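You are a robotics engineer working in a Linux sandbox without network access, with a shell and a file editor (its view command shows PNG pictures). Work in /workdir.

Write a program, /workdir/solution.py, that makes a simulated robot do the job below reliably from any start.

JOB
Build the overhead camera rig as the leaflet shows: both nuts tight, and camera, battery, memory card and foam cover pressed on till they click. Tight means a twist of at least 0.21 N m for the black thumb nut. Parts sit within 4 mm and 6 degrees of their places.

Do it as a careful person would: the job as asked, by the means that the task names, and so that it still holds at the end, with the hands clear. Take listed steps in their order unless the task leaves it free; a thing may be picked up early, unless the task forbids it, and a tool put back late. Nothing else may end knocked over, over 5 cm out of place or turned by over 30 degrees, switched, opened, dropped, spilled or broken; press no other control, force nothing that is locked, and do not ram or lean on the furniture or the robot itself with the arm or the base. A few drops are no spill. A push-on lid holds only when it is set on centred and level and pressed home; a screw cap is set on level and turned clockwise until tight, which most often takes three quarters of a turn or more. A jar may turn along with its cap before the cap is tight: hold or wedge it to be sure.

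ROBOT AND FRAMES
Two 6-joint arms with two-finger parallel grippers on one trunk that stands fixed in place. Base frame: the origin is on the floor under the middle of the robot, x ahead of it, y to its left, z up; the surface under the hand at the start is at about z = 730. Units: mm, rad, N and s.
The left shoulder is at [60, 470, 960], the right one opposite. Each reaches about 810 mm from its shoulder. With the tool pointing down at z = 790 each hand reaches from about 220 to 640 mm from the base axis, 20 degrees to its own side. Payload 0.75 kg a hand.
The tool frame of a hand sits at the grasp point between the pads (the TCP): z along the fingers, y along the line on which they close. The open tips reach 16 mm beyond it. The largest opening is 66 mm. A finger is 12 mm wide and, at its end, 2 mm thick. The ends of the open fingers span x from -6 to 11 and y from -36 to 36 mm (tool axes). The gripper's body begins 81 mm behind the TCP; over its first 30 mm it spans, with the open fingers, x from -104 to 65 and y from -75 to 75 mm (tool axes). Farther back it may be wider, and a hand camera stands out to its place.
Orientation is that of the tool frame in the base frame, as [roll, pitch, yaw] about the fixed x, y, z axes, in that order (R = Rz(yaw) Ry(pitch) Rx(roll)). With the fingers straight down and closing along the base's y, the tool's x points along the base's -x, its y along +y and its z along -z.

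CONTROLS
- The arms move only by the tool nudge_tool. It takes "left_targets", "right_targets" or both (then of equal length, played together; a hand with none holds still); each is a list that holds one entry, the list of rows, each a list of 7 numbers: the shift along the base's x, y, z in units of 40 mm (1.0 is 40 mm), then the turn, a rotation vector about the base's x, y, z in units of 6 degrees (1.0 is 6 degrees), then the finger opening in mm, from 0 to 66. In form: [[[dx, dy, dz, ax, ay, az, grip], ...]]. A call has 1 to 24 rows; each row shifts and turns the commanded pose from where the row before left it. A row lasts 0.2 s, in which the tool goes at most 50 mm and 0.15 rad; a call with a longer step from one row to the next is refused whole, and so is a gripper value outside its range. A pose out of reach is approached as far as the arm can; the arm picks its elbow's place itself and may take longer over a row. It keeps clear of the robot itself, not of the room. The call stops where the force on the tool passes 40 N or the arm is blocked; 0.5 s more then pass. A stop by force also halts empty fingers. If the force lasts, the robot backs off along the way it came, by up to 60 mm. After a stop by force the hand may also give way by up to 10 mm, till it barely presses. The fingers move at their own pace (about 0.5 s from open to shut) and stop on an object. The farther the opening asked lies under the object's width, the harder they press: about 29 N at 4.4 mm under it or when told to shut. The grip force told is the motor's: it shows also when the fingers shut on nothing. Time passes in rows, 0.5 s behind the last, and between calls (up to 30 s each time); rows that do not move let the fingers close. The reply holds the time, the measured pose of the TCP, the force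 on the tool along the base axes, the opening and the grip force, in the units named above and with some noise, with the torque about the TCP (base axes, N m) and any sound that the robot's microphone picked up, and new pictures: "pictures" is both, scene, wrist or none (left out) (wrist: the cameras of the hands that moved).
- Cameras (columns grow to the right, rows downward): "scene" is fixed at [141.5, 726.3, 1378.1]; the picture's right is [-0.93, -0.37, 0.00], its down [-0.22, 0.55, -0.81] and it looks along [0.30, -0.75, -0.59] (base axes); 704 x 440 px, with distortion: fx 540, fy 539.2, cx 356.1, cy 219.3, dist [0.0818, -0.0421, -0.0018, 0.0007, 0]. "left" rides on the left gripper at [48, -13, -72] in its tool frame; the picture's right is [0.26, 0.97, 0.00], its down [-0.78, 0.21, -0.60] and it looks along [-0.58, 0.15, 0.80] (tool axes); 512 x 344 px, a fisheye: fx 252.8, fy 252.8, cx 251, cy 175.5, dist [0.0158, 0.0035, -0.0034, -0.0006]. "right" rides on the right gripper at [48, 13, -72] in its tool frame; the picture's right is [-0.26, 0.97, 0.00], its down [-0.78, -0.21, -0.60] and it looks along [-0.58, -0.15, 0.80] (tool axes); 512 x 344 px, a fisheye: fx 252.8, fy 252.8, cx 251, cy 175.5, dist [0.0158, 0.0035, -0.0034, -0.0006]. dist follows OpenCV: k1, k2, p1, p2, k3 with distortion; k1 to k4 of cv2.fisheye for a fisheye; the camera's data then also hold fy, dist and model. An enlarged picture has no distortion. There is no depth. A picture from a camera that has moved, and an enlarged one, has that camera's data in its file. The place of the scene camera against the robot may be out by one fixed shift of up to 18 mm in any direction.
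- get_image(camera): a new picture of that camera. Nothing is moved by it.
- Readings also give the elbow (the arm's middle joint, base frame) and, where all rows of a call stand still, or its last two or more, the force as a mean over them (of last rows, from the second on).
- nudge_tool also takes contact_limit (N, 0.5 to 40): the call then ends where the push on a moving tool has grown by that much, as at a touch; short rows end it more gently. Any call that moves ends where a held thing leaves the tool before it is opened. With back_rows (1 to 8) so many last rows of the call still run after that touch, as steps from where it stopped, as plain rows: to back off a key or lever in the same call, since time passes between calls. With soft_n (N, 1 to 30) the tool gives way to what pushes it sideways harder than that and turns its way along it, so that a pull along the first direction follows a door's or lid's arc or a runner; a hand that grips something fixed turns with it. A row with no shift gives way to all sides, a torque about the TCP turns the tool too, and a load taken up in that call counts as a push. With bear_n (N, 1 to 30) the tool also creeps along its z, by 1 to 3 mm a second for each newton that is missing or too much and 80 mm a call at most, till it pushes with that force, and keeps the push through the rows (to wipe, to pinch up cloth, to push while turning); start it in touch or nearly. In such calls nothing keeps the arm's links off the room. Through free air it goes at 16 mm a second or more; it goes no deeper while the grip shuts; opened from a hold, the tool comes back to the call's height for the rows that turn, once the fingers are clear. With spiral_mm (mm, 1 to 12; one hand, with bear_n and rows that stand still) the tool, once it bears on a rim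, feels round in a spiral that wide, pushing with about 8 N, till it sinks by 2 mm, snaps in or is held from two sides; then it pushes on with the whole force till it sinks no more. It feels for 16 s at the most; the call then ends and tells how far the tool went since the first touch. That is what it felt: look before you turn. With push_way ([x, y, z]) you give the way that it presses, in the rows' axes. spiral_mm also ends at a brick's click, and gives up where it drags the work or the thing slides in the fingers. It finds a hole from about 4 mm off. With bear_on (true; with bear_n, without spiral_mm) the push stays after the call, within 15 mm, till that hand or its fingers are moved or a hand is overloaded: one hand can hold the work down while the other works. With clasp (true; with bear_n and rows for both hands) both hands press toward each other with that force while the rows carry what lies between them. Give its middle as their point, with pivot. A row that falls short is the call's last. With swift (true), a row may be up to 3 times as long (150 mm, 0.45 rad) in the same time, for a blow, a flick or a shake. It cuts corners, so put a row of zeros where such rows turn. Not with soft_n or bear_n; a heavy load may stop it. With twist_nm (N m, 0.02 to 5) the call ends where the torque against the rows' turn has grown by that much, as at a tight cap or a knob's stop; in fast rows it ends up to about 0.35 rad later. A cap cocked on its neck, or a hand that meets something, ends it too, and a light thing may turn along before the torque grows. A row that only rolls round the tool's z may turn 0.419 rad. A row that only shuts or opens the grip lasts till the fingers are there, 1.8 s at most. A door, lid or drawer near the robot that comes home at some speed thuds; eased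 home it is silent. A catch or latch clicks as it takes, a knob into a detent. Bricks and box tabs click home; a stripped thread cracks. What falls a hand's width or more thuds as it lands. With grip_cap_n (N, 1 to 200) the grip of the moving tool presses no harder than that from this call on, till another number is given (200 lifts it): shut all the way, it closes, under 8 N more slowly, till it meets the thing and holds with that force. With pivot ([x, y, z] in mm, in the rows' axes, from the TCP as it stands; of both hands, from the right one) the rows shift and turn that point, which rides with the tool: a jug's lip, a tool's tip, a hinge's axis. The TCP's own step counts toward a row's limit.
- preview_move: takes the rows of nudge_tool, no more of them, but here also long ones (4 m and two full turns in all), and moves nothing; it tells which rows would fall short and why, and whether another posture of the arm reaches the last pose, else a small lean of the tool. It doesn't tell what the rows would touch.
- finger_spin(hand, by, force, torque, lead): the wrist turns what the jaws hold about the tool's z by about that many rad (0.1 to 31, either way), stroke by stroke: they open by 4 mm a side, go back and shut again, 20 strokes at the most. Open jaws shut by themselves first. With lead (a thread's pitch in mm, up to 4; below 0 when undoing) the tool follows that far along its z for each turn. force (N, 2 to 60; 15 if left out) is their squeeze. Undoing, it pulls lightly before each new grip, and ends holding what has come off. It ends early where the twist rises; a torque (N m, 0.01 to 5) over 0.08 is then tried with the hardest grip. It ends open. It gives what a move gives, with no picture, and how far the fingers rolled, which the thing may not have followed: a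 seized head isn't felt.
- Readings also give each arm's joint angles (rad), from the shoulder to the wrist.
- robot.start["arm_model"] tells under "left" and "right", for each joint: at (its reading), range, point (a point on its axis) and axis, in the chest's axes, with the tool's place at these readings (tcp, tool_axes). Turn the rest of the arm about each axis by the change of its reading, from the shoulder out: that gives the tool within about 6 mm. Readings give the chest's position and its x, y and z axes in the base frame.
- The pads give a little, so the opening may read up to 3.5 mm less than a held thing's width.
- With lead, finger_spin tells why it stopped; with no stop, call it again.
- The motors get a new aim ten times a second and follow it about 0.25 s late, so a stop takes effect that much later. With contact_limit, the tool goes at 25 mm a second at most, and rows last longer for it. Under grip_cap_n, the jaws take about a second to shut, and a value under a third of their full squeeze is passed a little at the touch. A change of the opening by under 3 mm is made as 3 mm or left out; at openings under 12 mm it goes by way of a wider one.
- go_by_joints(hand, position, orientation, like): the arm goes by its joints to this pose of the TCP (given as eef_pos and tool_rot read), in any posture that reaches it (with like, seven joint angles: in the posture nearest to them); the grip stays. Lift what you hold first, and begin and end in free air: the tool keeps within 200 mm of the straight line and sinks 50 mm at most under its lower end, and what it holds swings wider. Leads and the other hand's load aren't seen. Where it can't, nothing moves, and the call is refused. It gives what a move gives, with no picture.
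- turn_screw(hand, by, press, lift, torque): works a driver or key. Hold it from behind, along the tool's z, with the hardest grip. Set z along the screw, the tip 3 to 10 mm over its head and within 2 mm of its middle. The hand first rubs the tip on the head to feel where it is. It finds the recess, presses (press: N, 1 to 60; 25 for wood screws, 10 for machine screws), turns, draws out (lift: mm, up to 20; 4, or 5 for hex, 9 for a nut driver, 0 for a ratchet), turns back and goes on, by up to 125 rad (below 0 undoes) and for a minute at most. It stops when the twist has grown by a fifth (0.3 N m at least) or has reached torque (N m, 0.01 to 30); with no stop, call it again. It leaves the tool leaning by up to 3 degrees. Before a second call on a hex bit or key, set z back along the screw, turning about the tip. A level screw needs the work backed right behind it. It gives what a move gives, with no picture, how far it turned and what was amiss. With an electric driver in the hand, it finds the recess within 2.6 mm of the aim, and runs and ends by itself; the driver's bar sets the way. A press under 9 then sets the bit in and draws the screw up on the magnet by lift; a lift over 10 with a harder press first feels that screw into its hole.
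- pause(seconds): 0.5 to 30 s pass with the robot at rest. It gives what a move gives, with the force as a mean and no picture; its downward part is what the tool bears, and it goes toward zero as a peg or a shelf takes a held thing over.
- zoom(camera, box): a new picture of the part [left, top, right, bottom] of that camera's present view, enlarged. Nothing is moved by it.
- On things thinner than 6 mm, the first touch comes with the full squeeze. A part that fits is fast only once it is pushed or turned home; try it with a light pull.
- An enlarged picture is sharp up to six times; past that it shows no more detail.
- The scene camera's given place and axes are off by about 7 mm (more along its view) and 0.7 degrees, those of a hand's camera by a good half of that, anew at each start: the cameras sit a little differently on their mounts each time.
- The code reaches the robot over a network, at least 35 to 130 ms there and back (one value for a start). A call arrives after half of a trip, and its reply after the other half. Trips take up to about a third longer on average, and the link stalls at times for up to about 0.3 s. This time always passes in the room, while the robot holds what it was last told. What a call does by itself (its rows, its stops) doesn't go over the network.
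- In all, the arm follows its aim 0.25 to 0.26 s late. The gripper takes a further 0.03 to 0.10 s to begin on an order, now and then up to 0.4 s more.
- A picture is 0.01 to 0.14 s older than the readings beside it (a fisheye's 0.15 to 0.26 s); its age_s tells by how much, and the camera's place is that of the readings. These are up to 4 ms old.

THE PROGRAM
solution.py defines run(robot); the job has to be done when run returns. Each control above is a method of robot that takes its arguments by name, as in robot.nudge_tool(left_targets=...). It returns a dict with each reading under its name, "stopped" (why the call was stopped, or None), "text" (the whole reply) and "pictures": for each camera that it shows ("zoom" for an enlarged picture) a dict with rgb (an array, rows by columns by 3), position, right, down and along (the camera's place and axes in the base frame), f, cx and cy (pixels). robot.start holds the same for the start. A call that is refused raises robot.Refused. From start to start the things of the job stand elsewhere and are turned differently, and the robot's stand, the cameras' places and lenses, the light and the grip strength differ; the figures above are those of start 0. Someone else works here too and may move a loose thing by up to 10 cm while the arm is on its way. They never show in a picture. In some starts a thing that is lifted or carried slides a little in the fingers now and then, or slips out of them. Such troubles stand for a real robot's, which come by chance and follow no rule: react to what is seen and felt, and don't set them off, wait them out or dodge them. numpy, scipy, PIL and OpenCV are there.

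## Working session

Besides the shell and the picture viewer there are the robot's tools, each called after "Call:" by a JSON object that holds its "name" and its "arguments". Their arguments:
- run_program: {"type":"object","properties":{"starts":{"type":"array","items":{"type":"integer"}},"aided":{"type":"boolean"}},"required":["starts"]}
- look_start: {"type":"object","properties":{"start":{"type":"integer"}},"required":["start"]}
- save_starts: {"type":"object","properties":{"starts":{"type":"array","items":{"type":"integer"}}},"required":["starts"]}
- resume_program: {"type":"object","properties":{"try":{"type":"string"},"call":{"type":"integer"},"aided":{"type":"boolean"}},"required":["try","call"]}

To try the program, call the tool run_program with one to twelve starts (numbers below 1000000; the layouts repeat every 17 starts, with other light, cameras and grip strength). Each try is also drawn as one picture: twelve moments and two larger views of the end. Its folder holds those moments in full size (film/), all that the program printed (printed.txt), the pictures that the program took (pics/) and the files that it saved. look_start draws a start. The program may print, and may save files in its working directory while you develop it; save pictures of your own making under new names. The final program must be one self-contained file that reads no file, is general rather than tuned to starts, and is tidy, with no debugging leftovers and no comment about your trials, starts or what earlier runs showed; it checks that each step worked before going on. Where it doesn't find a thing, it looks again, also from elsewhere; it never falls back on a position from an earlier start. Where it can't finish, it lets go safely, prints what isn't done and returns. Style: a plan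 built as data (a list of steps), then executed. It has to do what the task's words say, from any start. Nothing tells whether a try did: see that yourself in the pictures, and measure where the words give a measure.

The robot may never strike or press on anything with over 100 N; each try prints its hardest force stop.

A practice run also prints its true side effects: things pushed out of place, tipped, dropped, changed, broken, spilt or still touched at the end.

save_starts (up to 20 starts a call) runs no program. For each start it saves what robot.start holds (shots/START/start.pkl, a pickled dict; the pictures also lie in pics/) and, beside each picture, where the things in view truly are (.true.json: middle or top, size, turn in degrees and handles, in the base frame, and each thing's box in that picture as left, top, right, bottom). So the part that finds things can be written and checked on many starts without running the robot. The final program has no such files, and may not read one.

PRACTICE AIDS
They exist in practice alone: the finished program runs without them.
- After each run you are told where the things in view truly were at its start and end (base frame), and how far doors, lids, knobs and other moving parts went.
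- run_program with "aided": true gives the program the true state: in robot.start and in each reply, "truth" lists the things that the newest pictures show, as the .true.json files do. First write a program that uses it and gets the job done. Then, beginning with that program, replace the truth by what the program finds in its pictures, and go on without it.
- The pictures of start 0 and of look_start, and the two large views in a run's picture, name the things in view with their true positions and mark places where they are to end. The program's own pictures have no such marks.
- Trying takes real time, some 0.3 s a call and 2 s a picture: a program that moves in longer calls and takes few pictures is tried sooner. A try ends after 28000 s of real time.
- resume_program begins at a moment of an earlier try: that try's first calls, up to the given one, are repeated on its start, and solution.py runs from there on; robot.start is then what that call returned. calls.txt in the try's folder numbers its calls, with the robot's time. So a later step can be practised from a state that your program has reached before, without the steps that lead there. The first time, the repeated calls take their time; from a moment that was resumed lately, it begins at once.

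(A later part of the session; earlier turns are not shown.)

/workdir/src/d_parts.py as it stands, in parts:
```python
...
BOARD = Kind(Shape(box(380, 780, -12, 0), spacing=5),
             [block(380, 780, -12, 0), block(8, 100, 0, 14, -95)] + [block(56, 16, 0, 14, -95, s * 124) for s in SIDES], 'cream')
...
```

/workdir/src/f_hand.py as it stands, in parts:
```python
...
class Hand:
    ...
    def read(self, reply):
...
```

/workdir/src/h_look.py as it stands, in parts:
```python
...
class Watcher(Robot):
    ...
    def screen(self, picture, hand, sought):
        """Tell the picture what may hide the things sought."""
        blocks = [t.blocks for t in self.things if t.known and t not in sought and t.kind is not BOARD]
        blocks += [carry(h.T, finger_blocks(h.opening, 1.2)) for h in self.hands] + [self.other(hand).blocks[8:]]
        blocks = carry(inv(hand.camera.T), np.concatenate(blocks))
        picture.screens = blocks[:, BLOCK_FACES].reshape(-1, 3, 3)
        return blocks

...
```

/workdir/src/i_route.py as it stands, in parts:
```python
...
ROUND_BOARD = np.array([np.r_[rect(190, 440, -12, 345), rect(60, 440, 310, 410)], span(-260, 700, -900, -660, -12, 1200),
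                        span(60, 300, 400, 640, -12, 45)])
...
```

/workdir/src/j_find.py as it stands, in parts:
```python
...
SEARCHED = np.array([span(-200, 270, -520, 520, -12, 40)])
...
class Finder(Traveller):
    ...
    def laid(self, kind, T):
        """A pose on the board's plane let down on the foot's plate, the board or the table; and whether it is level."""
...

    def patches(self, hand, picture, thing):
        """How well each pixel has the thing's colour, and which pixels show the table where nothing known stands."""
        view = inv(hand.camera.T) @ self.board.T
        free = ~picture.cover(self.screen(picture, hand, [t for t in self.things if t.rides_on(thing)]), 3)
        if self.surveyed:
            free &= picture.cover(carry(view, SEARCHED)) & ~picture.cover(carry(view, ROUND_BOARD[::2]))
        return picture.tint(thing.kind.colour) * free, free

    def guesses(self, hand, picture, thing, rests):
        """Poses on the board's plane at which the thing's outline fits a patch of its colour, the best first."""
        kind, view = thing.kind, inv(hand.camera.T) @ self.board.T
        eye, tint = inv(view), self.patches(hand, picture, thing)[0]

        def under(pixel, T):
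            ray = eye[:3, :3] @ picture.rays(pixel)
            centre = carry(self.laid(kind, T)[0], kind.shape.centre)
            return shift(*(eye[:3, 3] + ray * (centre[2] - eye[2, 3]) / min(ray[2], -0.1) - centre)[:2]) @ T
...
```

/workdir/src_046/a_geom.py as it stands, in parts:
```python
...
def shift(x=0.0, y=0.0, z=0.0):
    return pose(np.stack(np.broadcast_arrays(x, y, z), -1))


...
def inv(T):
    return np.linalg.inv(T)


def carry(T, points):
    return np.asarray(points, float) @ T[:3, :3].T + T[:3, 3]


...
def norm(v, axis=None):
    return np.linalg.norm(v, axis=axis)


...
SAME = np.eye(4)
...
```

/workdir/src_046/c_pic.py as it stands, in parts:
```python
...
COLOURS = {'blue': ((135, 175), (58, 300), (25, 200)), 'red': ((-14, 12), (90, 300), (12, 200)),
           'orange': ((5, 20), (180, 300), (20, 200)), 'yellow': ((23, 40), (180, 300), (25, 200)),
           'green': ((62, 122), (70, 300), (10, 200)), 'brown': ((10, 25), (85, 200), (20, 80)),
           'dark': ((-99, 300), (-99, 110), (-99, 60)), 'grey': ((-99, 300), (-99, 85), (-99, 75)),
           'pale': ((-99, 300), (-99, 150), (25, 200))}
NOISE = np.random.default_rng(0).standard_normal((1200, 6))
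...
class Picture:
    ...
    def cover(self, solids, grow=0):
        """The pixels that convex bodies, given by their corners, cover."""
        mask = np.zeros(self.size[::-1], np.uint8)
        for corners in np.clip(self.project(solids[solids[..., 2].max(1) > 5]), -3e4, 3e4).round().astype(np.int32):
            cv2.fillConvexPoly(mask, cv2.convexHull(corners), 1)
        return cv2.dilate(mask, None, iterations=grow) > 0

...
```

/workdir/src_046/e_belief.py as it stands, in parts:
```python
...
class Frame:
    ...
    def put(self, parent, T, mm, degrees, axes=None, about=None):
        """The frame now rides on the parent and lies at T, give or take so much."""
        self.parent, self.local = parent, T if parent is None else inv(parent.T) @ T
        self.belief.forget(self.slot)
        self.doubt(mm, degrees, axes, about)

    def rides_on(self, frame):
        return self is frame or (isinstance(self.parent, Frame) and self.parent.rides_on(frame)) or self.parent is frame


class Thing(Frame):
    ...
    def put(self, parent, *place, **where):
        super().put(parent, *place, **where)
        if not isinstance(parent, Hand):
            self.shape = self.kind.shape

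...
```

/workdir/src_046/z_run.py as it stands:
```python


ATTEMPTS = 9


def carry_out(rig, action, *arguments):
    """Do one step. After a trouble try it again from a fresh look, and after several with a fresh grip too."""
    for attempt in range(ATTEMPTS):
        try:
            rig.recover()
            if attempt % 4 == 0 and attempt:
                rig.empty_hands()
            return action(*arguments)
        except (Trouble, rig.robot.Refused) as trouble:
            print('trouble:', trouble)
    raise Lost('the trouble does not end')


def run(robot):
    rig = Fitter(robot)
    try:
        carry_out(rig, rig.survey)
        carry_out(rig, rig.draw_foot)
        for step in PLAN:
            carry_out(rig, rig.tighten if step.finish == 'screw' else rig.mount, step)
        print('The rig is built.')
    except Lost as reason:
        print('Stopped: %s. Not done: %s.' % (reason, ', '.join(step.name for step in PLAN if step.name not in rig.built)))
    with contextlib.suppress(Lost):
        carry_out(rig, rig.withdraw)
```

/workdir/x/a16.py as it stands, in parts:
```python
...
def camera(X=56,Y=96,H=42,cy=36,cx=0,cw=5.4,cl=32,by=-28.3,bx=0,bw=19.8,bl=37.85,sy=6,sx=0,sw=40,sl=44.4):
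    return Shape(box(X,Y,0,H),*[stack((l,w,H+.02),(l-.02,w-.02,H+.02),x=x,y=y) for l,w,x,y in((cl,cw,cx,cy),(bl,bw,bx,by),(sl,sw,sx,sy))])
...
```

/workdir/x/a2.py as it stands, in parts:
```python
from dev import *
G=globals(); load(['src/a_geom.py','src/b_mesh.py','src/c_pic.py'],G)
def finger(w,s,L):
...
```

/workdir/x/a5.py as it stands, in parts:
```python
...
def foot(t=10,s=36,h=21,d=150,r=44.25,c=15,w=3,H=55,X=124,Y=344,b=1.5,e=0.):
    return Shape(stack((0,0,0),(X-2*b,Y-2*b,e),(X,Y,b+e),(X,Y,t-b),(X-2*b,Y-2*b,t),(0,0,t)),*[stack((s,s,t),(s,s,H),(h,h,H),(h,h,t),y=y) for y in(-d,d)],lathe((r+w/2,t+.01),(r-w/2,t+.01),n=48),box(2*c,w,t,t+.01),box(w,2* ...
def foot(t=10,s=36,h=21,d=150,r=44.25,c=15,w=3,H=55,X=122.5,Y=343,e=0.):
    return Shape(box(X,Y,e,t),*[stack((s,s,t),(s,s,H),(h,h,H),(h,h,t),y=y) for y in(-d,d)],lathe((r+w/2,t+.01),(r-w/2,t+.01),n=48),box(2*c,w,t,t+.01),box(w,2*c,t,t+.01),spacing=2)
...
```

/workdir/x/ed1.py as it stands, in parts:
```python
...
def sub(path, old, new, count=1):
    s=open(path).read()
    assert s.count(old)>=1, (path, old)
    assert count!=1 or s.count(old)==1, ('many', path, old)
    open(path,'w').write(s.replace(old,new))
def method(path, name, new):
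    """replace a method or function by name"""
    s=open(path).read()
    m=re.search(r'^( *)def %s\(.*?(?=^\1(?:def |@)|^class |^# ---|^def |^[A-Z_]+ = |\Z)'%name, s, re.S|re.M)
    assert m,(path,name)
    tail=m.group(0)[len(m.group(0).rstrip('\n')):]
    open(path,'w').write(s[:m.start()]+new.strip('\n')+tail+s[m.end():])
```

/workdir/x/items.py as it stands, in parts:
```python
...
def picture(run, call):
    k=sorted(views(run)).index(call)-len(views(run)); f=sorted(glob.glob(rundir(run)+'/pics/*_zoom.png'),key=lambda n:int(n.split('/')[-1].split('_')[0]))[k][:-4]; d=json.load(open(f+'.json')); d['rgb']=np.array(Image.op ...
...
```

```bash
cd /workdir && cat src/k_plan.py
```

```text
# ---------------------------------------------------------------- choosing how to grip

FINGER_ROOM, GRIP_ERROR = 8.0, 3.0
REGRASP, DETOUR = 2.5, 50

# A hand that holds a thing by a grasp, firm or makeshift, and comes in from so far back. T is the thing's pose, turned
# to suit the grasp; q holds the postures at the stations, and before is the same hold where the thing was earlier.
Hold = namedtuple('Hold', 'cost hand grasp width back firm T q before', defaults=[None] * 8)
NO_HOLD = Hold(np.inf)


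def cheapest(holds):
    return min(holds, key=lambda hold: hold.cost, default=NO_HOLD)


def opening_for(width):
    return min(width + 2 * FINGER_ROOM, WIDEST)


def lift_for(thing):
    return 25.0 if thing.parent is None else thing.lift


def stations(tools, rise, back):
    """The tool's poses on the way up from a grasp, and last the one from which it comes in or to which it backs off."""
    heights = np.linspace(0, rise, int(rise / 30) + 2)
    return np.stack([shift(z=h) @ tools for h in heights] + [tools @ shift(z=-back / 2), tools @ shift(z=-back)], -3)


class Planner(Finder):
    """Chooses grasps that serve both where a thing lies and where it goes, with a regrasp between if need be."""

    def grasps(self, hand, thing, makeshifts=False):
        """The holds, not yet placed anywhere, that leave the thing itself clear of the gripper.
        After setbacks their costs are shaken, so that other ones get a turn."""
        kind, holds = thing.kind, []
        usable = (kind.costs < MAKESHIFT) | makeshifts
        for width in np.unique(kind.widths[usable]):
            k = np.flatnonzero((kind.widths == width) & usable)
            tool = np.concatenate([finger_blocks(width + 4), hand.body])
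            room = np.min([clearance(spread_blocks(kind.grasps[k] @ shift(z=-back), tool), kind.blocks) for back in (0, 20, 40)], 0)
            k = k[room > 1]
            for cost, grasp, back in zip(kind.costs[k], kind.grasps[k], kind.standoff(kind.grasps[k], width)):
                extra = 0.8 * hand.hides(kind, inv(grasp), width) + self.chance.uniform(0, 0.5 * max(self.setbacks - 1, 0))
                holds.append(Hold(cost + extra, hand, grasp, width, back, cost < MAKESHIFT))
        return holds

    def reach(self, hand, tools, rise, back):
        """The postures along the stations of each tool pose, for either bend of the wrist, and their strain."""
        qs = hand.angles(stations(tools, rise, back)).swapaxes(-2, -3)
        cost = strain(qs)
        cost = 0.5 * (cost.max(-1) + cost[..., 0]) + hand.unease(qs[..., 0, :])
        cost[np.abs(qs - qs[..., :1, :]).max((-1, -2)) > 1.3] = np.inf
        lowest = (tools[..., 2, :3] @ hand.body.reshape(-1, 3).T).min(-1) + tools[..., 2, 3]
        cost[lowest < TABLE_Z + 4] = np.inf
        return cost, qs

    def placed(self, holds, thing, T, rise, without=()):
        """Those of one hand's holds that work with the thing at the pose T, each at its best posture."""
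        if not holds:
            return []
        hand, poses = holds[0].hand, T @ thing.kind.alike
        cost, qs = self.reach(hand, poses @ np.array([hold.grasp for hold in holds])[:, None], rise,
                              np.array([hold.back for hold in holds])[:, None])
        cost, qs = cost.reshape(len(holds), -1), qs.reshape(len(holds), -1, *qs.shape[-2:])
        widths, fixed = np.array([hold.width for hold in holds]), self.obstacles((thing, *without))
        best, choice = np.full(len(holds), np.inf), np.zeros(len(holds), int)
        for trial in np.argsort(cost, 1).T[:20]:
            pending = np.flatnonzero(cost[np.arange(len(holds)), trial] < best - 0.1)
            for width in np.unique(widths[pending]):
                k = pending[widths[pending] == width]
                blocks = hand.blocks_at(qs[k, trial[k]], opening_for(width))
                room = np.minimum(clearance(blocks[:, :8], fixed), clearance(blocks[:, 8:], fixed) / 2 - 1)
                room = room.reshape(len(k), -1).min(1)
                total = np.where(room > 1, cost[k, trial[k]] + 3 / np.maximum(room, 1) - 3 / 14, np.inf)
                choice[k] = np.where(total < best[k], trial[k], choice[k])
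                best[k] = np.minimum(best[k], total)
        return [hold._replace(cost=hold.cost + best[i], T=poses[choice[i] // 2], q=qs[i, choice[i]], before=hold)
                for i, hold in enumerate(holds) if np.isfinite(best[i])]

    def swing(self, hold, thing):
        """The turns about its upright axis, in degrees, between which the hand can go with the thing."""
        hand, angles = hold.hand, np.arange(-90, 91, 6)
        qs = hand.angles(hold.T @ turn('z', angles) @ hold.grasp)[:, int(hold.q[0][4] < 0)]
        blocks, fixed = hand.blocks_at(qs, opening_for(hold.width)), self.obstacles([thing])
        free = (strain(qs) < 4) & (clearance(blocks[:, :8], fixed) > 1) & (clearance(blocks[:, 8:], fixed) > 10)
        free[1:] &= np.abs(np.diff(qs, axis=0)).max(1) < 0.3
        return (max(angles[~free & (angles > 0)].min(initial=96) - 6, 0), min(angles[~free & (angles < 0)].max(initial=-96) + 6, 0))

    def turning_hold(self, thing, seat, rise):
        """The best hold for screwing the thing down to its seat: one with long strokes, and as nearly from above as may be."""
        holds = [hold for hand in self.hands for hold in self.placed(self.grasps(hand, thing), thing, seat, rise)]
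        return cheapest(hold._replace(cost=hold.cost + (120 / (np.ptp(self.swing(hold, thing)) + 1)) ** 2 + 2 * hold.grasp[2, 2])
                        for hold in holds)

    def hopes(self, holds, thing, poses):
        """For each pose of the thing a lower bound of the cost of any of one hand's holds there."""
        if not holds:
            return np.full(len(poses), np.inf)
        alike = thing.kind.alike[::max(len(thing.kind.alike) // 8, 1)]
        tools = poses[:, None, None] @ alike[:, None] @ np.array([hold.grasp for hold in holds])
        return (strain(holds[0].hand.angles(tools)).min(-1) + [hold.cost for hold in holds]).min((1, 2))

    def spots(self, thing, rests):
        """Poses of the thing, in the given rests, on free parts of the board and of the foot's plate."""
        radius = max(norm((rest[:3, :3] @ thing.kind.size)[:2]) for rest in rests) / 2
        on_board = [self.board.T @ shift(x, y) for x in np.arange(-165 + radius, 150, 24) for y in np.arange(-324, 325, 36)]
        on_foot = [self.foot.T @ shift(x, y, PLATE) for x in (radius - 54, 0) for y in (-70, -35, 0, 35, 70)]
        places = np.array(on_board + on_foot)
        pad = np.array([block(2 * radius + 10, 2 * radius + 10, 3, 60)])
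        places = places[clearance(spread_blocks(places, pad), self.obstacles([thing])) > 0]
        return (places[:, None] @ np.concatenate([thing.kind.headings(rest, 30) for rest in rests])).reshape(-1, 4, 4)

    def meetings(self, thing, rests):
        """Poses in the air over the board, turned like the given rests, where one hand may pass the thing to the other."""
        x = self.board.T[0, 3]
        places = np.array([shift(x + dx, y, z) for dx in (-110, -50) for y in (-70, 0, 70) for z in (820, 900, 1000)])
        poses = (places[:, None] @ np.concatenate([thing.kind.headings(rest, 22.5) for rest in rests])).reshape(-1, 4, 4)
        return poses[clearance(spread_blocks(poses, thing.kind.blocks), self.obstacles([thing])) > 25]

    def pairs(self, gives, takes):
        """The cheapest pair of holds by which two hands can have the thing at once."""
        def blocks(hold):
            return hold.hand.blocks_at(hold.q[[0, -2, -1]], opening_for(hold.width))

        best = (NO_HOLD, NO_HOLD)
        if not gives or not takes:
            return best
        costs, bodies = np.array([take.cost for take in takes]), np.array([blocks(take) for take in takes])
        tools = np.array([take.T @ take.grasp for take in takes])
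        for give in sorted(gives, key=lambda hold: hold.cost):
            tool = give.T @ give.grasp
            k = np.flatnonzero((give.cost + costs + 0.6 < best[0].cost + best[1].cost)
                               & ((norm(tools[:, :3, 3] - tool[:3, 3], 1) > 24) | (np.abs(tools[:, :3, 1] @ tool[:3, 1]) < 0.3)))
            room, body = np.full(len(k), FAR), blocks(give)
            for mine, theirs in ((0, 0), (0, 1), (1, 0), (0, 2), (2, 0)):
                room = np.minimum(room, clearance(bodies[k, theirs], body[mine]))
                k, room = k[room > 3], room[room > 3]
            total = costs[k] + 15 / room
            if len(k) and give.cost + total.min() < best[0].cost + best[1].cost:
                best = (give, takes[k[total.argmin()]]._replace(cost=total.min()))
        return best

    def regrasp(self, thing, firsts, lasts, bound, penalty):
        """The cheapest way, under the bound, from one of the first holds to one of the last:
        the hold that leaves the thing, the one that takes it again, and whether they meet in the air."""
        firsts, lasts = ({hand: sorted((h for h in holds if h.hand is hand), key=lambda hold: hold.cost)[:90]
                          for hand in self.hands} for holds in (firsts, lasts))
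        kind, best = thing.kind, (NO_HOLD, NO_HOLD, False)
        options = [(False, kind.rests[:1], 0), (True, kind.rests[:1], 2)] if kind.stands else [(True, kind.rests[:1], 0)]
        for in_air, rests, extra in options + [(True, kind.rests[1:], 6)] * (len(kind.rests) > 1):
            extra += penalty
            if extra + cheapest(sum(firsts.values(), [])).cost + cheapest(sum(lasts.values(), [])).cost > bound:
                continue
            poses = self.meetings(thing, rests) if in_air else self.spots(thing, rests)
            hope = {(i, hand): self.hopes(holds[hand], thing, poses) for i, holds in enumerate((firsts, lasts)) for hand in self.hands}
            ways = [(hope[0, a][k] + hope[1, b][k] + extra, poses[k], a, b) for k in range(len(poses))
                    for a in self.hands for b in self.hands if a is not b or not in_air]
            ways.sort(key=lambda way: way[0] + 0.6 * self.chance.random())
            fruitful = 0
            for least, T, a, b in ways[:40 if in_air else 250]:
                if least < bound - 0.1 and fruitful < 6:
                    takes = self.placed(lasts[b], thing, T, 25)
                    gives = self.placed(firsts[a], thing, T, 25) if takes else []
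                    give, take = self.pairs(gives, takes) if in_air else (cheapest(gives), cheapest(takes))
                    fruitful += give.cost + take.cost < 5
                    if give.cost + take.cost + extra < bound:
                        bound, best = give.cost + take.cost + extra, (give, take, in_air)
        return bound, best

    def detour(self, thing, firsts, firm, lasts):
        """A regrasp to one of the firm holds, if possible to one from which a further regrasp leads to one of the last."""
        for _ in range(8):
            others = [hold._replace(cost=hold.cost + self.chance.uniform(0, 2) + max(hold.grasp[2, 2], 0)) for hold in firm]
            cost, (give, take, in_air) = self.regrasp(thing, firsts, others, np.inf, DETOUR)
            if not in_air or self.regrasp(thing, [take.before], lasts, DETOUR, 0)[0] < DETOUR:
                break
        return cost, (give, take, in_air)

    def plan(self, thing, seat, rise, penalty):
        """The cost of bringing the thing to the seat, and the next thing to do for it: 'pick', 'insert' or
        'set down' with a hold, or 'pass' with two. A hold that is already taken may be a little too deep.
        Where one regrasp is not enough, it takes a detour, and failing that the thing is laid aside."""
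        holder = thing.parent if thing.parent in self.hands else None
        grasps = {hand: self.grasps(hand, thing, self.setbacks > 0) for hand in self.hands}
        firm = [hold for hand in self.hands for hold in grasps[hand] if hold.firm]

        def serving(holds, T, rise):
            return [hold for hand in self.hands for hold in self.placed([h for h in holds if h.hand is hand], thing, T, rise)]

        if holder:
            firsts = [holder.hold._replace(cost=0.0, grasp=inv(thing.local))]
        else:
            firsts = serving(sum(grasps.values(), []), thing.T, lift_for(thing))
        spare = GRIP_ERROR if holder else 0
        direct = cheapest(serving([first for first in firsts if first.firm], shift(z=spare) @ seat, rise - spare))
        cost, give = direct.cost, NO_HOLD
        if cost > penalty + 1:
            lasts = serving(firm, seat, rise)
            if not firsts or not lasts:
                return np.inf, None, ()
            cost, (give, take, in_air) = self.regrasp(thing, firsts, lasts, cost, penalty)
        if np.isinf(cost):
            cost, (give, take, in_air) = self.detour(thing, firsts, firm, lasts)
        if np.isinf(cost):
            anyhow = min(firsts, key=lambda hold: hold.cost + self.chance.uniform(0, 4))
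            return (2 * DETOUR, 'lay aside', [holder]) if holder else (2 * DETOUR, 'pick', [anyhow])
        if not holder:
            return cost, 'pick', [(direct if give is NO_HOLD else give).before]
        if give is NO_HOLD:
            return cost, 'insert', [direct]
        return (cost, 'pass', [give, take]) if in_air else (cost, 'set down', [give])
```

```bash
cd /workdir && cat src/n_fit.py src/y_steps.py src/z_run.py
```

```text
# ---------------------------------------------------------------- putting parts in

HOVER, SEATED = 12.0, 4.5
BEST_PLACE = (495, -45)
THREAD, PITCH, TEST_STROKE = 7.0, 1.25, 45
# Twists in N m: one at which a nut may have come down, and the 0.21 that is asked for with the arm's friction on top.
SNUG, TIGHT = 0.2, 0.29


def footing(bases):
    """The frame in which a part's place is given: its base, or the line from one post's top to the other's."""
    if len(bases) == 1:
        return bases[0].T
    left, right = (carry(base.T, (0, 0, POST_LENGTH)) for base in bases)
    return pose((left + right) / 2) @ turn('z', np.degrees(np.arctan2(right[0] - left[0], left[1] - right[1])))


class Seat:
    """Where a held part is to go: a pose on its bases, reached along their upright axis."""

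    def __init__(self, step, bases, thing, hold):
        self.step, self.bases, self.thing, self.hand = step, bases, thing, hold.hand
        self.local = pose(step.place[:3, 3], (inv(footing(bases)) @ hold.T)[:3, :3])
        self.drift = np.zeros(2)
        self.ends = np.array([(0, s * POST_Y, 0) for s in SIDES] if len(bases) > 1 else [(0, 0, 0)], float)

    def pose(self, height=0.0):
        return footing(self.bases) @ shift(z=height) @ self.local

    def tool(self, height):
        return shift(*self.drift) @ self.pose(height) @ inv(self.thing.local)

    @property
    def height(self):
        return (inv(self.pose()) @ self.thing.T)[2, 3]

    @property
    def mouths(self):
        """Where the part first meets its bases."""
        return carry(self.pose(self.step.depth), self.ends)

    def error(self):
        """How far the part's ends are off their axes, and how far it is turned, in degrees."""
        off = inv(self.pose()) @ self.thing.T
        return (norm((carry(off, self.ends) - self.ends)[:, :2], 1).max(),
                lean_of(off) if self.thing.kind.round else np.degrees(norm(rotvec(off))))


class Fitter(Handler):
    """Lines parts up by sight and slides them home by feel."""

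    def __init__(self, robot):
        super().__init__(robot)
        self.built, self.last = {}, None

    def bases(self, step):
        return [self.built[name] for name in step.bases]

    def post_watch(self, seat, hold):
        """Bring the free hand's camera to see the mouth from across the holding hand's view."""
        hand, eye = seat.hand, self.other(seat.hand)
        mouth = min(seat.mouths, key=lambda point: norm(point - eye.shoulder))
        view = unit((mouth - hand.camera.T[:3, 3]) * (1, 1, 0))
        path = hand.blocks_at(hold.q, WIDEST).reshape(-1, 8, 3)
        q = self.viewpoint(eye, mouth + (0, 0, 4), 170, lambda cameras: 1.5 * np.abs(cameras[:, :3, 2] @ view)
                           + 2 * np.abs(cameras[:, 2, 2] + 0.35), (seat.thing, *seat.bases), path)
        if q is None:
            return self.park(eye)
        eye.grip = WIDEST
        self.travel(eye, q)
        return eye

    def watch(self, seat, eye):
        """Sight the part and its bases from both hands."""
        things, seen = [seat.thing, *seat.bases], []
        for hand, mouth in itertools.product(filter(None, (seat.hand, eye)), seat.mouths):
            near = [t for t in self.things if t.built and t not in things and norm(t.centre - mouth) < 130]
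            points = np.r_[around(mouth, 32), around(seat.hand.T[:3, 3], 22)]
            seen.append(self.look(hand, things + near, points))
        for thing, results in zip(things, zip(*seen)):
            if False in results and True not in results:
                thing.doubt(1.5, 1.5)
                if thing.built:
                    self.foot.doubt((4, 4, 0), (0, 0, 1.5))
                    self.relocate(self.foot)
                raise Trouble('the %s is not as it was thought to be' % thing.name)

    def line_up(self, seat, eye):
        """Hold the part square over the mouth, a little above it."""
        step, seat.drift = seat.step, np.zeros(2)
        for k, height in enumerate((7, 5, 3.5, 3, 3, 3)):
            self.glide({seat.hand: seat.tool(step.depth + height)}, 6)
            if k < 2:
                self.watch(seat, eye)
            mm, degrees = seat.error()
            if k > 0 and mm < 0.5 * step.leeway and degrees < 1:
                return

    def lowest(self, seat):
        """How low the part can be brought before the fingers, once open, would touch something."""
        hand, heights = seat.hand, np.arange(seat.step.short + GRIP_ERROR, -3.1, -1)
        tools = np.array([seat.tool(height) for height in heights])
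        room = clearance(spread_blocks(tools, finger_blocks(opening_for(hand.hold.width))), self.obstacles())
        return heights[np.minimum.accumulate(room) > 0.5].min(initial=heights[0])

    def wiggle(self, seat):
        """Bear lightly on the part where it sticks and move it round in a spiral; True if it sinks."""
        hand, stuck = seat.hand, seat.height
        push = np.array([0, 0, -3.5]), seat.pose(stuck)[:3, 3]
        turns = np.arange(7) * 2 * np.pi / 7
        for radius in (1.5, 2.7, 4):
            self.lead(hand, hand.q, [shift(radius * np.cos(a), radius * np.sin(a)) @ seat.tool(stuck) for a in turns]
                      + [seat.tool(stuck)], push=push)
            if seat.height < stuck - 2:
                return True
        return False

    def slide_in(self, seat):
        """Lower the part, by small steps at the mouth, and wiggle it where it sticks; True if it gets far enough."""
        hand, step = seat.hand, seat.step
        q, height, snags = hand.q, seat.height, 0
        low = self.lowest(seat)
        enough = max(low, 0) + step.catch
        while height > low and (step.finish == 'rest' or seat.height > enough):
            height = max(height - (3.5 if height > step.depth - 10 else 20), low)
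            q = self.lead(hand, q, [seat.tool(height)])
            if seat.height < step.depth - 8:
                seat.drift = 0.6 * (seat.thing.T - seat.pose(seat.height))[:2, 3]
            if seat.height > enough and (seat.height > height + 4 or height == low):
                snags += 1
                if snags > 3 or not self.wiggle(seat):
                    return False
                q, height = hand.q, seat.height
        return seat.height < enough

    def press_home(self, seat):
        """Push straight down, ever harder, till the part clicks."""
        hand, trim, calm = seat.hand, np.zeros(3), seat.hand.force * (1, 1, 0)
        direction = unit(np.r_[0.005 * (seat.bases[0].T[:2, 3] - seat.pose()[:2, 3]), -1])
        try:
            for newtons in range(6, 32, 3):
                if self.clicked:
                    break
                q = hand.line(seat.tool(seat.height), 99)[-1]
                self.play({hand: [hand.command(q, (newtons * direction + trim, seat.thing.centre))]}, 3)
                trim += 0.4 * (newtons * direction + hand.force - 0.5 * calm) * (1, 1, 0.5)
        except Stopped:
            pass
        hand.way = np.zeros(6)
        self.play({hand: [hand.command(hand.q, (3 * direction, seat.thing.centre))]}, 1)
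        return self.clicked

    def stroke(self, seat, hold, height, angles, degrees, wait, **limits):
        """Move the hand round the nut between two angles, by so many degrees a row, after some rows for the fingers."""
        angles = np.r_[angles[:1] * wait, np.linspace(*angles, int(np.ptp(angles) / degrees) + 2)[1:]]
        self.lead(seat.hand, seat.hand.q, seat.pose(height) @ turn('z', angles) @ hold.grasp, 40, **limits)

    def twist(self, seat, hold, height, start, end, testing):
        """Grip the nut and turn it; gives the angle reached and the twist borne, SNUG if the stroke went astray."""
        hand, axis = seat.hand, seat.pose(height)
        hand.grip = hold.width - 8
        try:
            self.stroke(seat, hold, height - 1.5, [start, end], 4 if testing else 8, 3, twist_nm=1.0)
        except Stopped:
            return yaw_of(inv(axis) @ hand.T @ inv(hold.grasp)), SNUG
        if not hand.gripping:
            raise Trouble('the fingers did not shut on the %s' % seat.thing.name)
        astray = norm((hand.T @ inv(hold.grasp) - axis)[:2, 3]) > 6
        return end, max(hand.moment[2] + np.cross((hand.T - axis)[:3, 3], hand.force)[2] / 1000, SNUG * astray)

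    def tighten(self, step):
        """Screw a nut down by long strokes, then by short ones till it is seen to be down and has twice been tight.
        The strokes end at chance angles, since the twist that the fingers pass on varies with the nut's facets."""
        bases = self.bases(step)
        nut = next(thing for thing in self.things if thing.kind is step.kind and thing.parent is bases[0])
        hold = self.turning_hold(nut, footing(bases) @ step.place, THREAD)
        if hold is NO_HOLD:
            raise Trouble('no way is seen to turn the %s' % nut.name)
        hand, seat, (first, last) = hold.hand, Seat(step, bases, nut, hold), self.swing(hold, nut)
        self.park(self.other(hand))
        self.approach(hold._replace(T=seat.pose(seat.height)), nut)
        hand.way_out.insert(0, hand.T)
        height, start, testing, tight = np.clip(seat.height, 0, THREAD), 0, False, 0
        for count in range(10 + int(10 * 360 / max(first - last, 20))):
            end = max(start - TEST_STROKE, last) if testing else last
            end += self.chance.uniform(0, min((start - end) / 2.5, 20))
            height = max(height - 0.9 * PITCH * (start - end) / 360, 0)
            end, borne = self.twist(seat, hold, height, start, end, testing)
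            testing, tight = borne >= SNUG, tight + (borne > TIGHT)
            start, hand.grip = min(first, TEST_STROKE / 2) if testing else first, hold.width + 12
            if testing:
                self.set_grip(hand, hand.grip)
            self.stroke(seat, hold, height, [end, start], 8, 1)
            hand.learn(hand.q - 2 * STILL * hand.way)
            nut.put(bases[0], seat.pose(height), (0.3, 0.3, 1.5), 0.5)
            if count % 6 == 0 or tight > 1:
                self.watch(seat, None)
                if tight > 1 and seat.height < 3:
                    nut.put(bases[0], seat.pose(), 0.4, 0.5)
                    self.unsettle(bases)
                    self.built[step.name] = nut
                    return self.back_out(hand)
                height, tight = np.clip((height + seat.height) / 2, 0, THREAD), tight * (seat.height < 3)
        raise Trouble('the %s does not get tight' % nut.name)

    def seen_height(self, thing, base, place, lookers):
        """How high above its place on the base the thing is seen; None if it does not show there."""
        pictures = [(hand, self.snap(hand, carry(place, thing.kind.shape.corners), 20)) for hand in lookers]
        worth = {}
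        for height in (0, 8, 16, 24):
            thing.put(base, shift(z=height) @ place, (0.8, 0.8, 2.5), thing.kind.rock)
            fits = filter(None, (self.match(hand, picture, thing) for hand, picture in pictures))
            worth[height] = np.mean([fit.score for fit in fits] or [0]) - 0.1 * (height > 0)
        thing.put(base, shift(z=max(worth, key=worth.get)) @ place, (0.8, 0.8, 2.5), thing.kind.rock)
        seen = []
        for hand, picture in pictures:
            self.sight(hand, picture, base)
            seen.append(self.sight(hand, picture, thing))
        return (inv(base.T) @ thing.T)[2, 3] - (inv(base.T) @ place)[2, 3] if any(seen) else None

    def check_seat(self, step, thing, place, lookers=(), clicked=False):
        """Make sure by sight that a part that no hand holds sits in its place, and note it as built."""
        base = self.bases(step)[0]
        height = self.seen_height(thing, base, base.T @ place, lookers)
        for hand in () if clicked else self.hands:
            if (height is None or height > SEATED) and self.face(hand, thing):
                height = self.seen_height(thing, base, base.T @ place, [hand])
        if not clicked and height is None:
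            self.lose(thing)
            raise Trouble('the %s does not show in its place' % step.name)
        thing.known = True
        if not clicked and (height > SEATED or step.finish == 'click'):
            thing.lift = max(step.depth - height, 0) + HOVER
            raise Trouble('the %s sticks %.0f mm above its place' % (step.name, height))
        thing.put(base, base.T @ place, (0.8, 0.8, 0.4), thing.kind.rock)
        thing.name, thing.built, self.built[step.name] = step.name, True, thing

    def insert(self, step, thing, hold):
        hand = hold.hand
        seat = Seat(step, self.bases(step), thing, hold)
        self.travel(hand, hold.q[-3], hold.q)
        eye = self.post_watch(seat, hold)
        for _ in range(5):
            self.confirm_hold(hand, eye)
            self.watch(seat, eye)
            self.line_up(seat, eye)
            hand.way_out, self.clicked = [seat.tool(step.depth + HOVER)], False
            done = self.slide_in(seat) and (self.press_home(seat) if step.finish == 'click' else self.look(hand, [thing]) != [False])
            self.unsettle(seat.bases)
            if done:
                break
            self.back_out(hand)
        else:
            raise Trouble('the %s does not go in' % thing.name)
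        thing.put(seat.bases[0], footing(seat.bases) @ step.place, (0.6, 0.6, 4), 1.5)
        place = thing.local
        self.release(hand)
        self.unsettle(seat.bases)
        self.check_seat(step, thing, place, list(filter(None, (hand, eye))), step.finish == 'click')

    def unsettle(self, bases):
        """A touch may have shifted the bases in their own seats, and the foot on the board."""
        self.foot.doubt((1, 1, 0), (0, 0, 0.4))
        for base in bases:
            while base is not self.foot:
                base.doubt((0.3, 0.3, 0), (0.5, 0.5, 0.8))
                base = base.parent

    def mount(self, step):
        """Bring a part of the step's kind to its place, regrasping it as often as it takes."""
        bases = self.bases(step)
        for moves in range(8):
            spare = [t for t in self.things if t.kind is step.kind and not t.built]
            held = [t for t in spare if t.parent in self.hands]
            missing = [t for t in spare if not self.find(t)]
            if missing:
                return self.check_seat(step, missing[0], inv(bases[0].T) @ footing(bases) @ step.place)
            seat, rise = shift(z=step.short) @ footing(bases) @ step.place, step.depth + HOVER - step.short
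            best = (np.inf,)
            for thing in held or sorted(spare, key=lambda t: (t is not self.last, -t.centre[1])):
                plan = (*self.plan(thing, seat, rise, REGRASP + moves), thing)
                best = min(best, plan, key=lambda plan: plan[0])
                if best[0] < 9:
                    break
            if np.isinf(best[0]):
                break
            _, action, holds, self.last = best
            if action == 'insert':
                return self.insert(step, self.last, *holds)
            skills = {'pick': self.pick, 'pass': self.hand_over, 'set down': self.set_down, 'lay aside': self.lay_aside}
            skills[action](self.last, *holds)
        raise Trouble('no way is seen to bring the %s to its place' % step.name)

    def draw_foot(self):
        """Draw the foot, by both its sockets, some way toward the place that the arms reach best."""
        foot = self.foot
        self.built['foot'], foot.built = foot, True
        shifts = np.array([shift(-r * np.cos(a), -r * np.sin(a)) for r in (20, 30, 40) for a in np.radians([0, 15, 30, 45])])
        room = clearance(spread_blocks(shifts @ foot.T, FOOT.blocks + (0, 0, 2)), self.obstacles([foot, self.board]))
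        gain = norm(foot.T[:2, 3] - BEST_PLACE) - norm((shifts @ foot.T)[:, :2, 3] - BEST_PLACE, 1) - 99 * (room < 8)
        if gain.max() < 15:
            return
        move, holds = shifts[gain.argmax()], []
        for hand in self.hands:
            own = [hold for hold in self.placed(self.grasps(hand, foot), foot, foot.T, 0)
                   if (inv(foot.T) @ hold.T @ hold.grasp)[1, 3] * hand.sign > 0]
            holds.append(cheapest(self.placed(own, foot, move @ foot.T, 0)).before)
        if None in holds:
            return
        for hold in holds:
            self.approach(hold, foot)
        for hold in holds:
            self.shut(hold.hand, foot)
        starts = [hand.T for hand in self.hands]
        self.glide({hand: shift(z=2) @ move @ hand.T for hand in self.hands}, 5, free=False)
        went = np.mean([hand.T[:2, 3] - T[:2, 3] for hand, T in zip(self.hands, starts)], 0)
        foot.local = shift(*went) @ foot.local
        foot.doubt((3, 3, 0), (0, 0, 1))
        for hand in self.hands:
            self.release(hand)
        for hand in self.hands:
            self.look(hand, [foot])


# ---------------------------------------------------------------- the plan

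# A part, what it goes on and where it sits there, how far it slides in, how far off the axis it still finds its way,
# how it is made fast, how far above its seat it may stop sliding, and how far above its seat it is let go.
Step = namedtuple('Step', 'name kind bases place depth leeway finish catch short', defaults=('rest', 4.0, 0.0))

BOTH = (('left', 1), ('right', -1))
PLAN = [
    *[Step(side + ' post', POST, ['foot'], shift(0, s * POST_Y, 10), 45, 2) for side, s in BOTH],
    *[Step(side + ' sleeve', SLEEVE, [side + ' post'], shift(z=45), 169, 3, short=4) for side, s in BOTH],
    *[Step(side + ' light panel', PANEL, [side + ' post'], shift(z=81) @ turn('z', -90 * s), 133, 3, short=4) for side, s in BOTH],
    *[Step(side + ' diffuser', DIFFUSER, [side + ' light panel'], shift(40.3, 0, 3), 47, 1.6, short=12) for side, s in BOTH],
    Step('bridge', BRIDGE, ['left post', 'right post'], SAME, 24, 3),
    *[step for side, s in BOTH for step in (
        Step(side + ' nut', NUT, [side + ' post'], shift(z=POST_LENGTH + 8 + THREAD), 16 - THREAD, 2),
        Step('tightening of the %s nut' % side, NUT, [side + ' post'], shift(z=POST_LENGTH + 8), 16, 2, 'screw'))],
    Step('lens', LENS, ['bridge'], shift(z=-38), 50, 2, short=7),
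    Step('camera', CAMERA, ['lens'], shift(z=55), 8, 1.6, 'click', 5.5),
    Step('memory card', CARD, ['camera'], shift(0, CARD_Y, 26), 16, 1, 'click', 11),
    Step('battery', BATTERY, ['camera'], shift(0, BATTERY_Y, 21), 21, 1, 'click', 17),
    Step('microphone', MIC, ['bridge'], shift(0, MIC_Y, 8), 18, 2),
    Step('foam cover', FOAM, ['microphone'], shift(z=50.5), 25.5, 2, 'click', 18),
]


ATTEMPTS = 12


def carry_out(rig, action, *arguments):
    """Do one step, and after a trouble try it again from a fresh look."""
    for attempt in range(ATTEMPTS):
        try:
            rig.recover(attempt)
            return action(*arguments)
        except (Trouble, rig.robot.Refused) as trouble:
            print('trouble:', trouble)
    raise Lost('the trouble does not end')


def run(robot):
    rig = Fitter(robot)
    try:
        carry_out(rig, rig.survey)
        carry_out(rig, rig.draw_foot)
        for step in PLAN:
            carry_out(rig, rig.tighten if step.finish == 'screw' else rig.mount, step)
        print('The rig is built.')
    except Lost as reason:
        print('Stopped: %s. Not done: %s.' % (reason, ', '.join(step.name for step in PLAN if step.name not in rig.built)))
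    with contextlib.suppress(Lost):
        carry_out(rig, rig.withdraw)
```

```bash
cd /workdir && cat > x/ed2.py <<'EOF'
exec(open('x/ed1.py').read())
sub('src/c_pic.py',"""           'pale': ((-99, 300), (-99, 150), (25, 200))}""","""           'pale': ((-99, 300), (-300, -15), (28, 200))}""")
method('src/c_pic.py','tint','''
    def tint(self, colour, board=None):
        """How well each pixel has the colour, from 0 to 1. Pale is reckoned against the pixels that show the board."""
        hsv = cv2.cvtColor(cv2.GaussianBlur(self.rgb, (0, 0), 1), cv2.COLOR_RGB2HSV_FULL).astype(np.float32)
        hsv[..., 0] = (hsv[..., 0] + 40) % 256 - 40
        hsv[..., 2] *= 100 / np.percentile(hsv[::4, ::4, 2], 93)
        if colour == 'pale':
            hsv[..., 1] = 1.5 * (hsv[..., 1] - np.median(np.r_[hsv[board, 1], 55])) + 7
        low, high = np.float32(COLOURS[colour]).T
        return np.clip(0.5 + np.minimum(hsv - low, high - hsv) / np.float32((4, 30, 20)), 0, 1).min(2)

    def stands_out(self, ground):
        """How clearly each pixel of a ground differs from most of that ground, from 0 to 1."""
        return np.clip(norm(self.tone[ground] - np.median(self.tone[ground], 0), 1) / 25 - 1.2, 0, 1)
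''')
method('src/j_find.py','lay','''
    def lay(self, frame, kind, T, mm, leans):
        """Believe that a part's frame lies within so many mm of this pose on the board's plane, or leans on something there."""
        T, level = self.laid(kind, T)
        T, loose = self.board.T @ shift(z=10 * leans) @ T, 12 if leans else 0.3 if level else 5
        frame.put(None, T, (mm, mm, loose + 0.1), (loose, loose, mm), axes=SAME, about=carry(T, kind.shape.centre))
''')
method('src/j_find.py','patches','''
    def patches(self, hand, picture, thing):
        """How well each pixel has the thing's colour, and which pixels show a ground where nothing known stands."""
        view = inv(hand.camera.T) @ self.board.T
        blocks = self.screen(picture, hand, [t for t in self.things if t.rides_on(thing)])
        free = ~picture.cover(blocks, 3)
        if self.surveyed:
            free &= picture.cover(carry(view, SEARCHED)) & ~picture.cover(carry(view, ROUND_BOARD[::2]))
        tint = picture.tint(thing.kind.colour, free & picture.cover(carry(view, BOARD.blocks[:1])))
        if self.foot.built and thing is not self.foot:
            plate = picture.cover(blocks[:1]) & ~picture.cover(blocks[1:], 3)
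            if plate.any():
                tint[plate] *= picture.stands_out(plate)
                free |= plate
        return tint * free, free
''')
EOF
./py x/ed2.py; cat src/e_belief.py | sed -n 60,122p; grep -n "ROUND_BOARD\|self.things =\|self.board =" src/*.py
```

```text
    def effect(self, point):
        T = self.T
        J = np.zeros((6, 6))
        J[:3, :3] = J[3:, 3:] = T[:3, :3]
        J[:3, 3:] = np.cross(T[:3, :3].T, point - T[:3, 3]).T
        return J

    def correct(self, step):
        self.local = self.local @ moved(SAME, step)

    def doubt(self, mm, degrees, axes=None, about=None):
        """The frame may have moved by so much along and about the given axes (its own if left out)."""
        T = self.T
        axes = T if axes is None else axes
        own = pose(R=T[:3, :3].T @ axes[:3, :3])
        about = None if about is None else carry(inv(T), about)
        self.belief.P[self.slot, self.slot] += spread_of(own, np.array(mm), np.array(degrees), about)

    def put(self, parent, T, mm, degrees, axes=None, about=None):
        """The frame now rides on the parent and lies at T, give or take so much."""
        self.parent, self.local = parent, T if parent is None else inv(parent.T) @ T
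        self.belief.forget(self.slot)
        self.doubt(mm, degrees, axes, about)

    def rides_on(self, frame):
        return self is frame or (isinstance(self.parent, Frame) and self.parent.rides_on(frame)) or self.parent is frame


class Thing(Frame):
    """A part or a rack. known tells whether it has been found, built whether it is in its place in the rig,
    and lift how far it has to rise to come free."""

    lift = 40.0

    def __init__(self, belief, name, kind):
        super().__init__(belief)
        self.name, self.kind, self.shape = name, kind, kind.shape
        self.known = self.built = False
        self.sightings = 0

    def put(self, parent, *place, **where):
        super().put(parent, *place, **where)
        if not isinstance(parent, Hand):
            self.shape = self.kind.shape

    def doubt(self, *how, **where):
        super().doubt(*how, **where)
        if self.kind.round:
            self.belief.forget(self.slot.stop - 1)

    @property
    def support(self):
        """The rack or the foot that the thing stands in, or else the thing itself."""
        return self.parent.support if isinstance(self.parent, Thing) and self.parent.kind is not BOARD else self

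    @property
    def blocks(self):
        return carry(self.T, self.kind.blocks)

    @property
    def centre(self):
        return carry(self.T, self.kind.shape.centre)
src/i_route.py:10:ROUND_BOARD = np.array([np.r_[rect(190, 440, -12, 345), rect(60, 440, 310, 410)], span(-260, 700, -900, -660, -12, 1200),
src/i_route.py:20:        self.board = self.add('board', BOARD)
src/i_route.py:27:        blocks = [ROOM, carry(self.board.T, ROUND_BOARD) if self.surveyed else UNSEEN]
src/j_find.py:61:            free &= picture.cover(carry(view, SEARCHED)) & ~picture.cover(carry(view, ROUND_BOARD[::2]))
```

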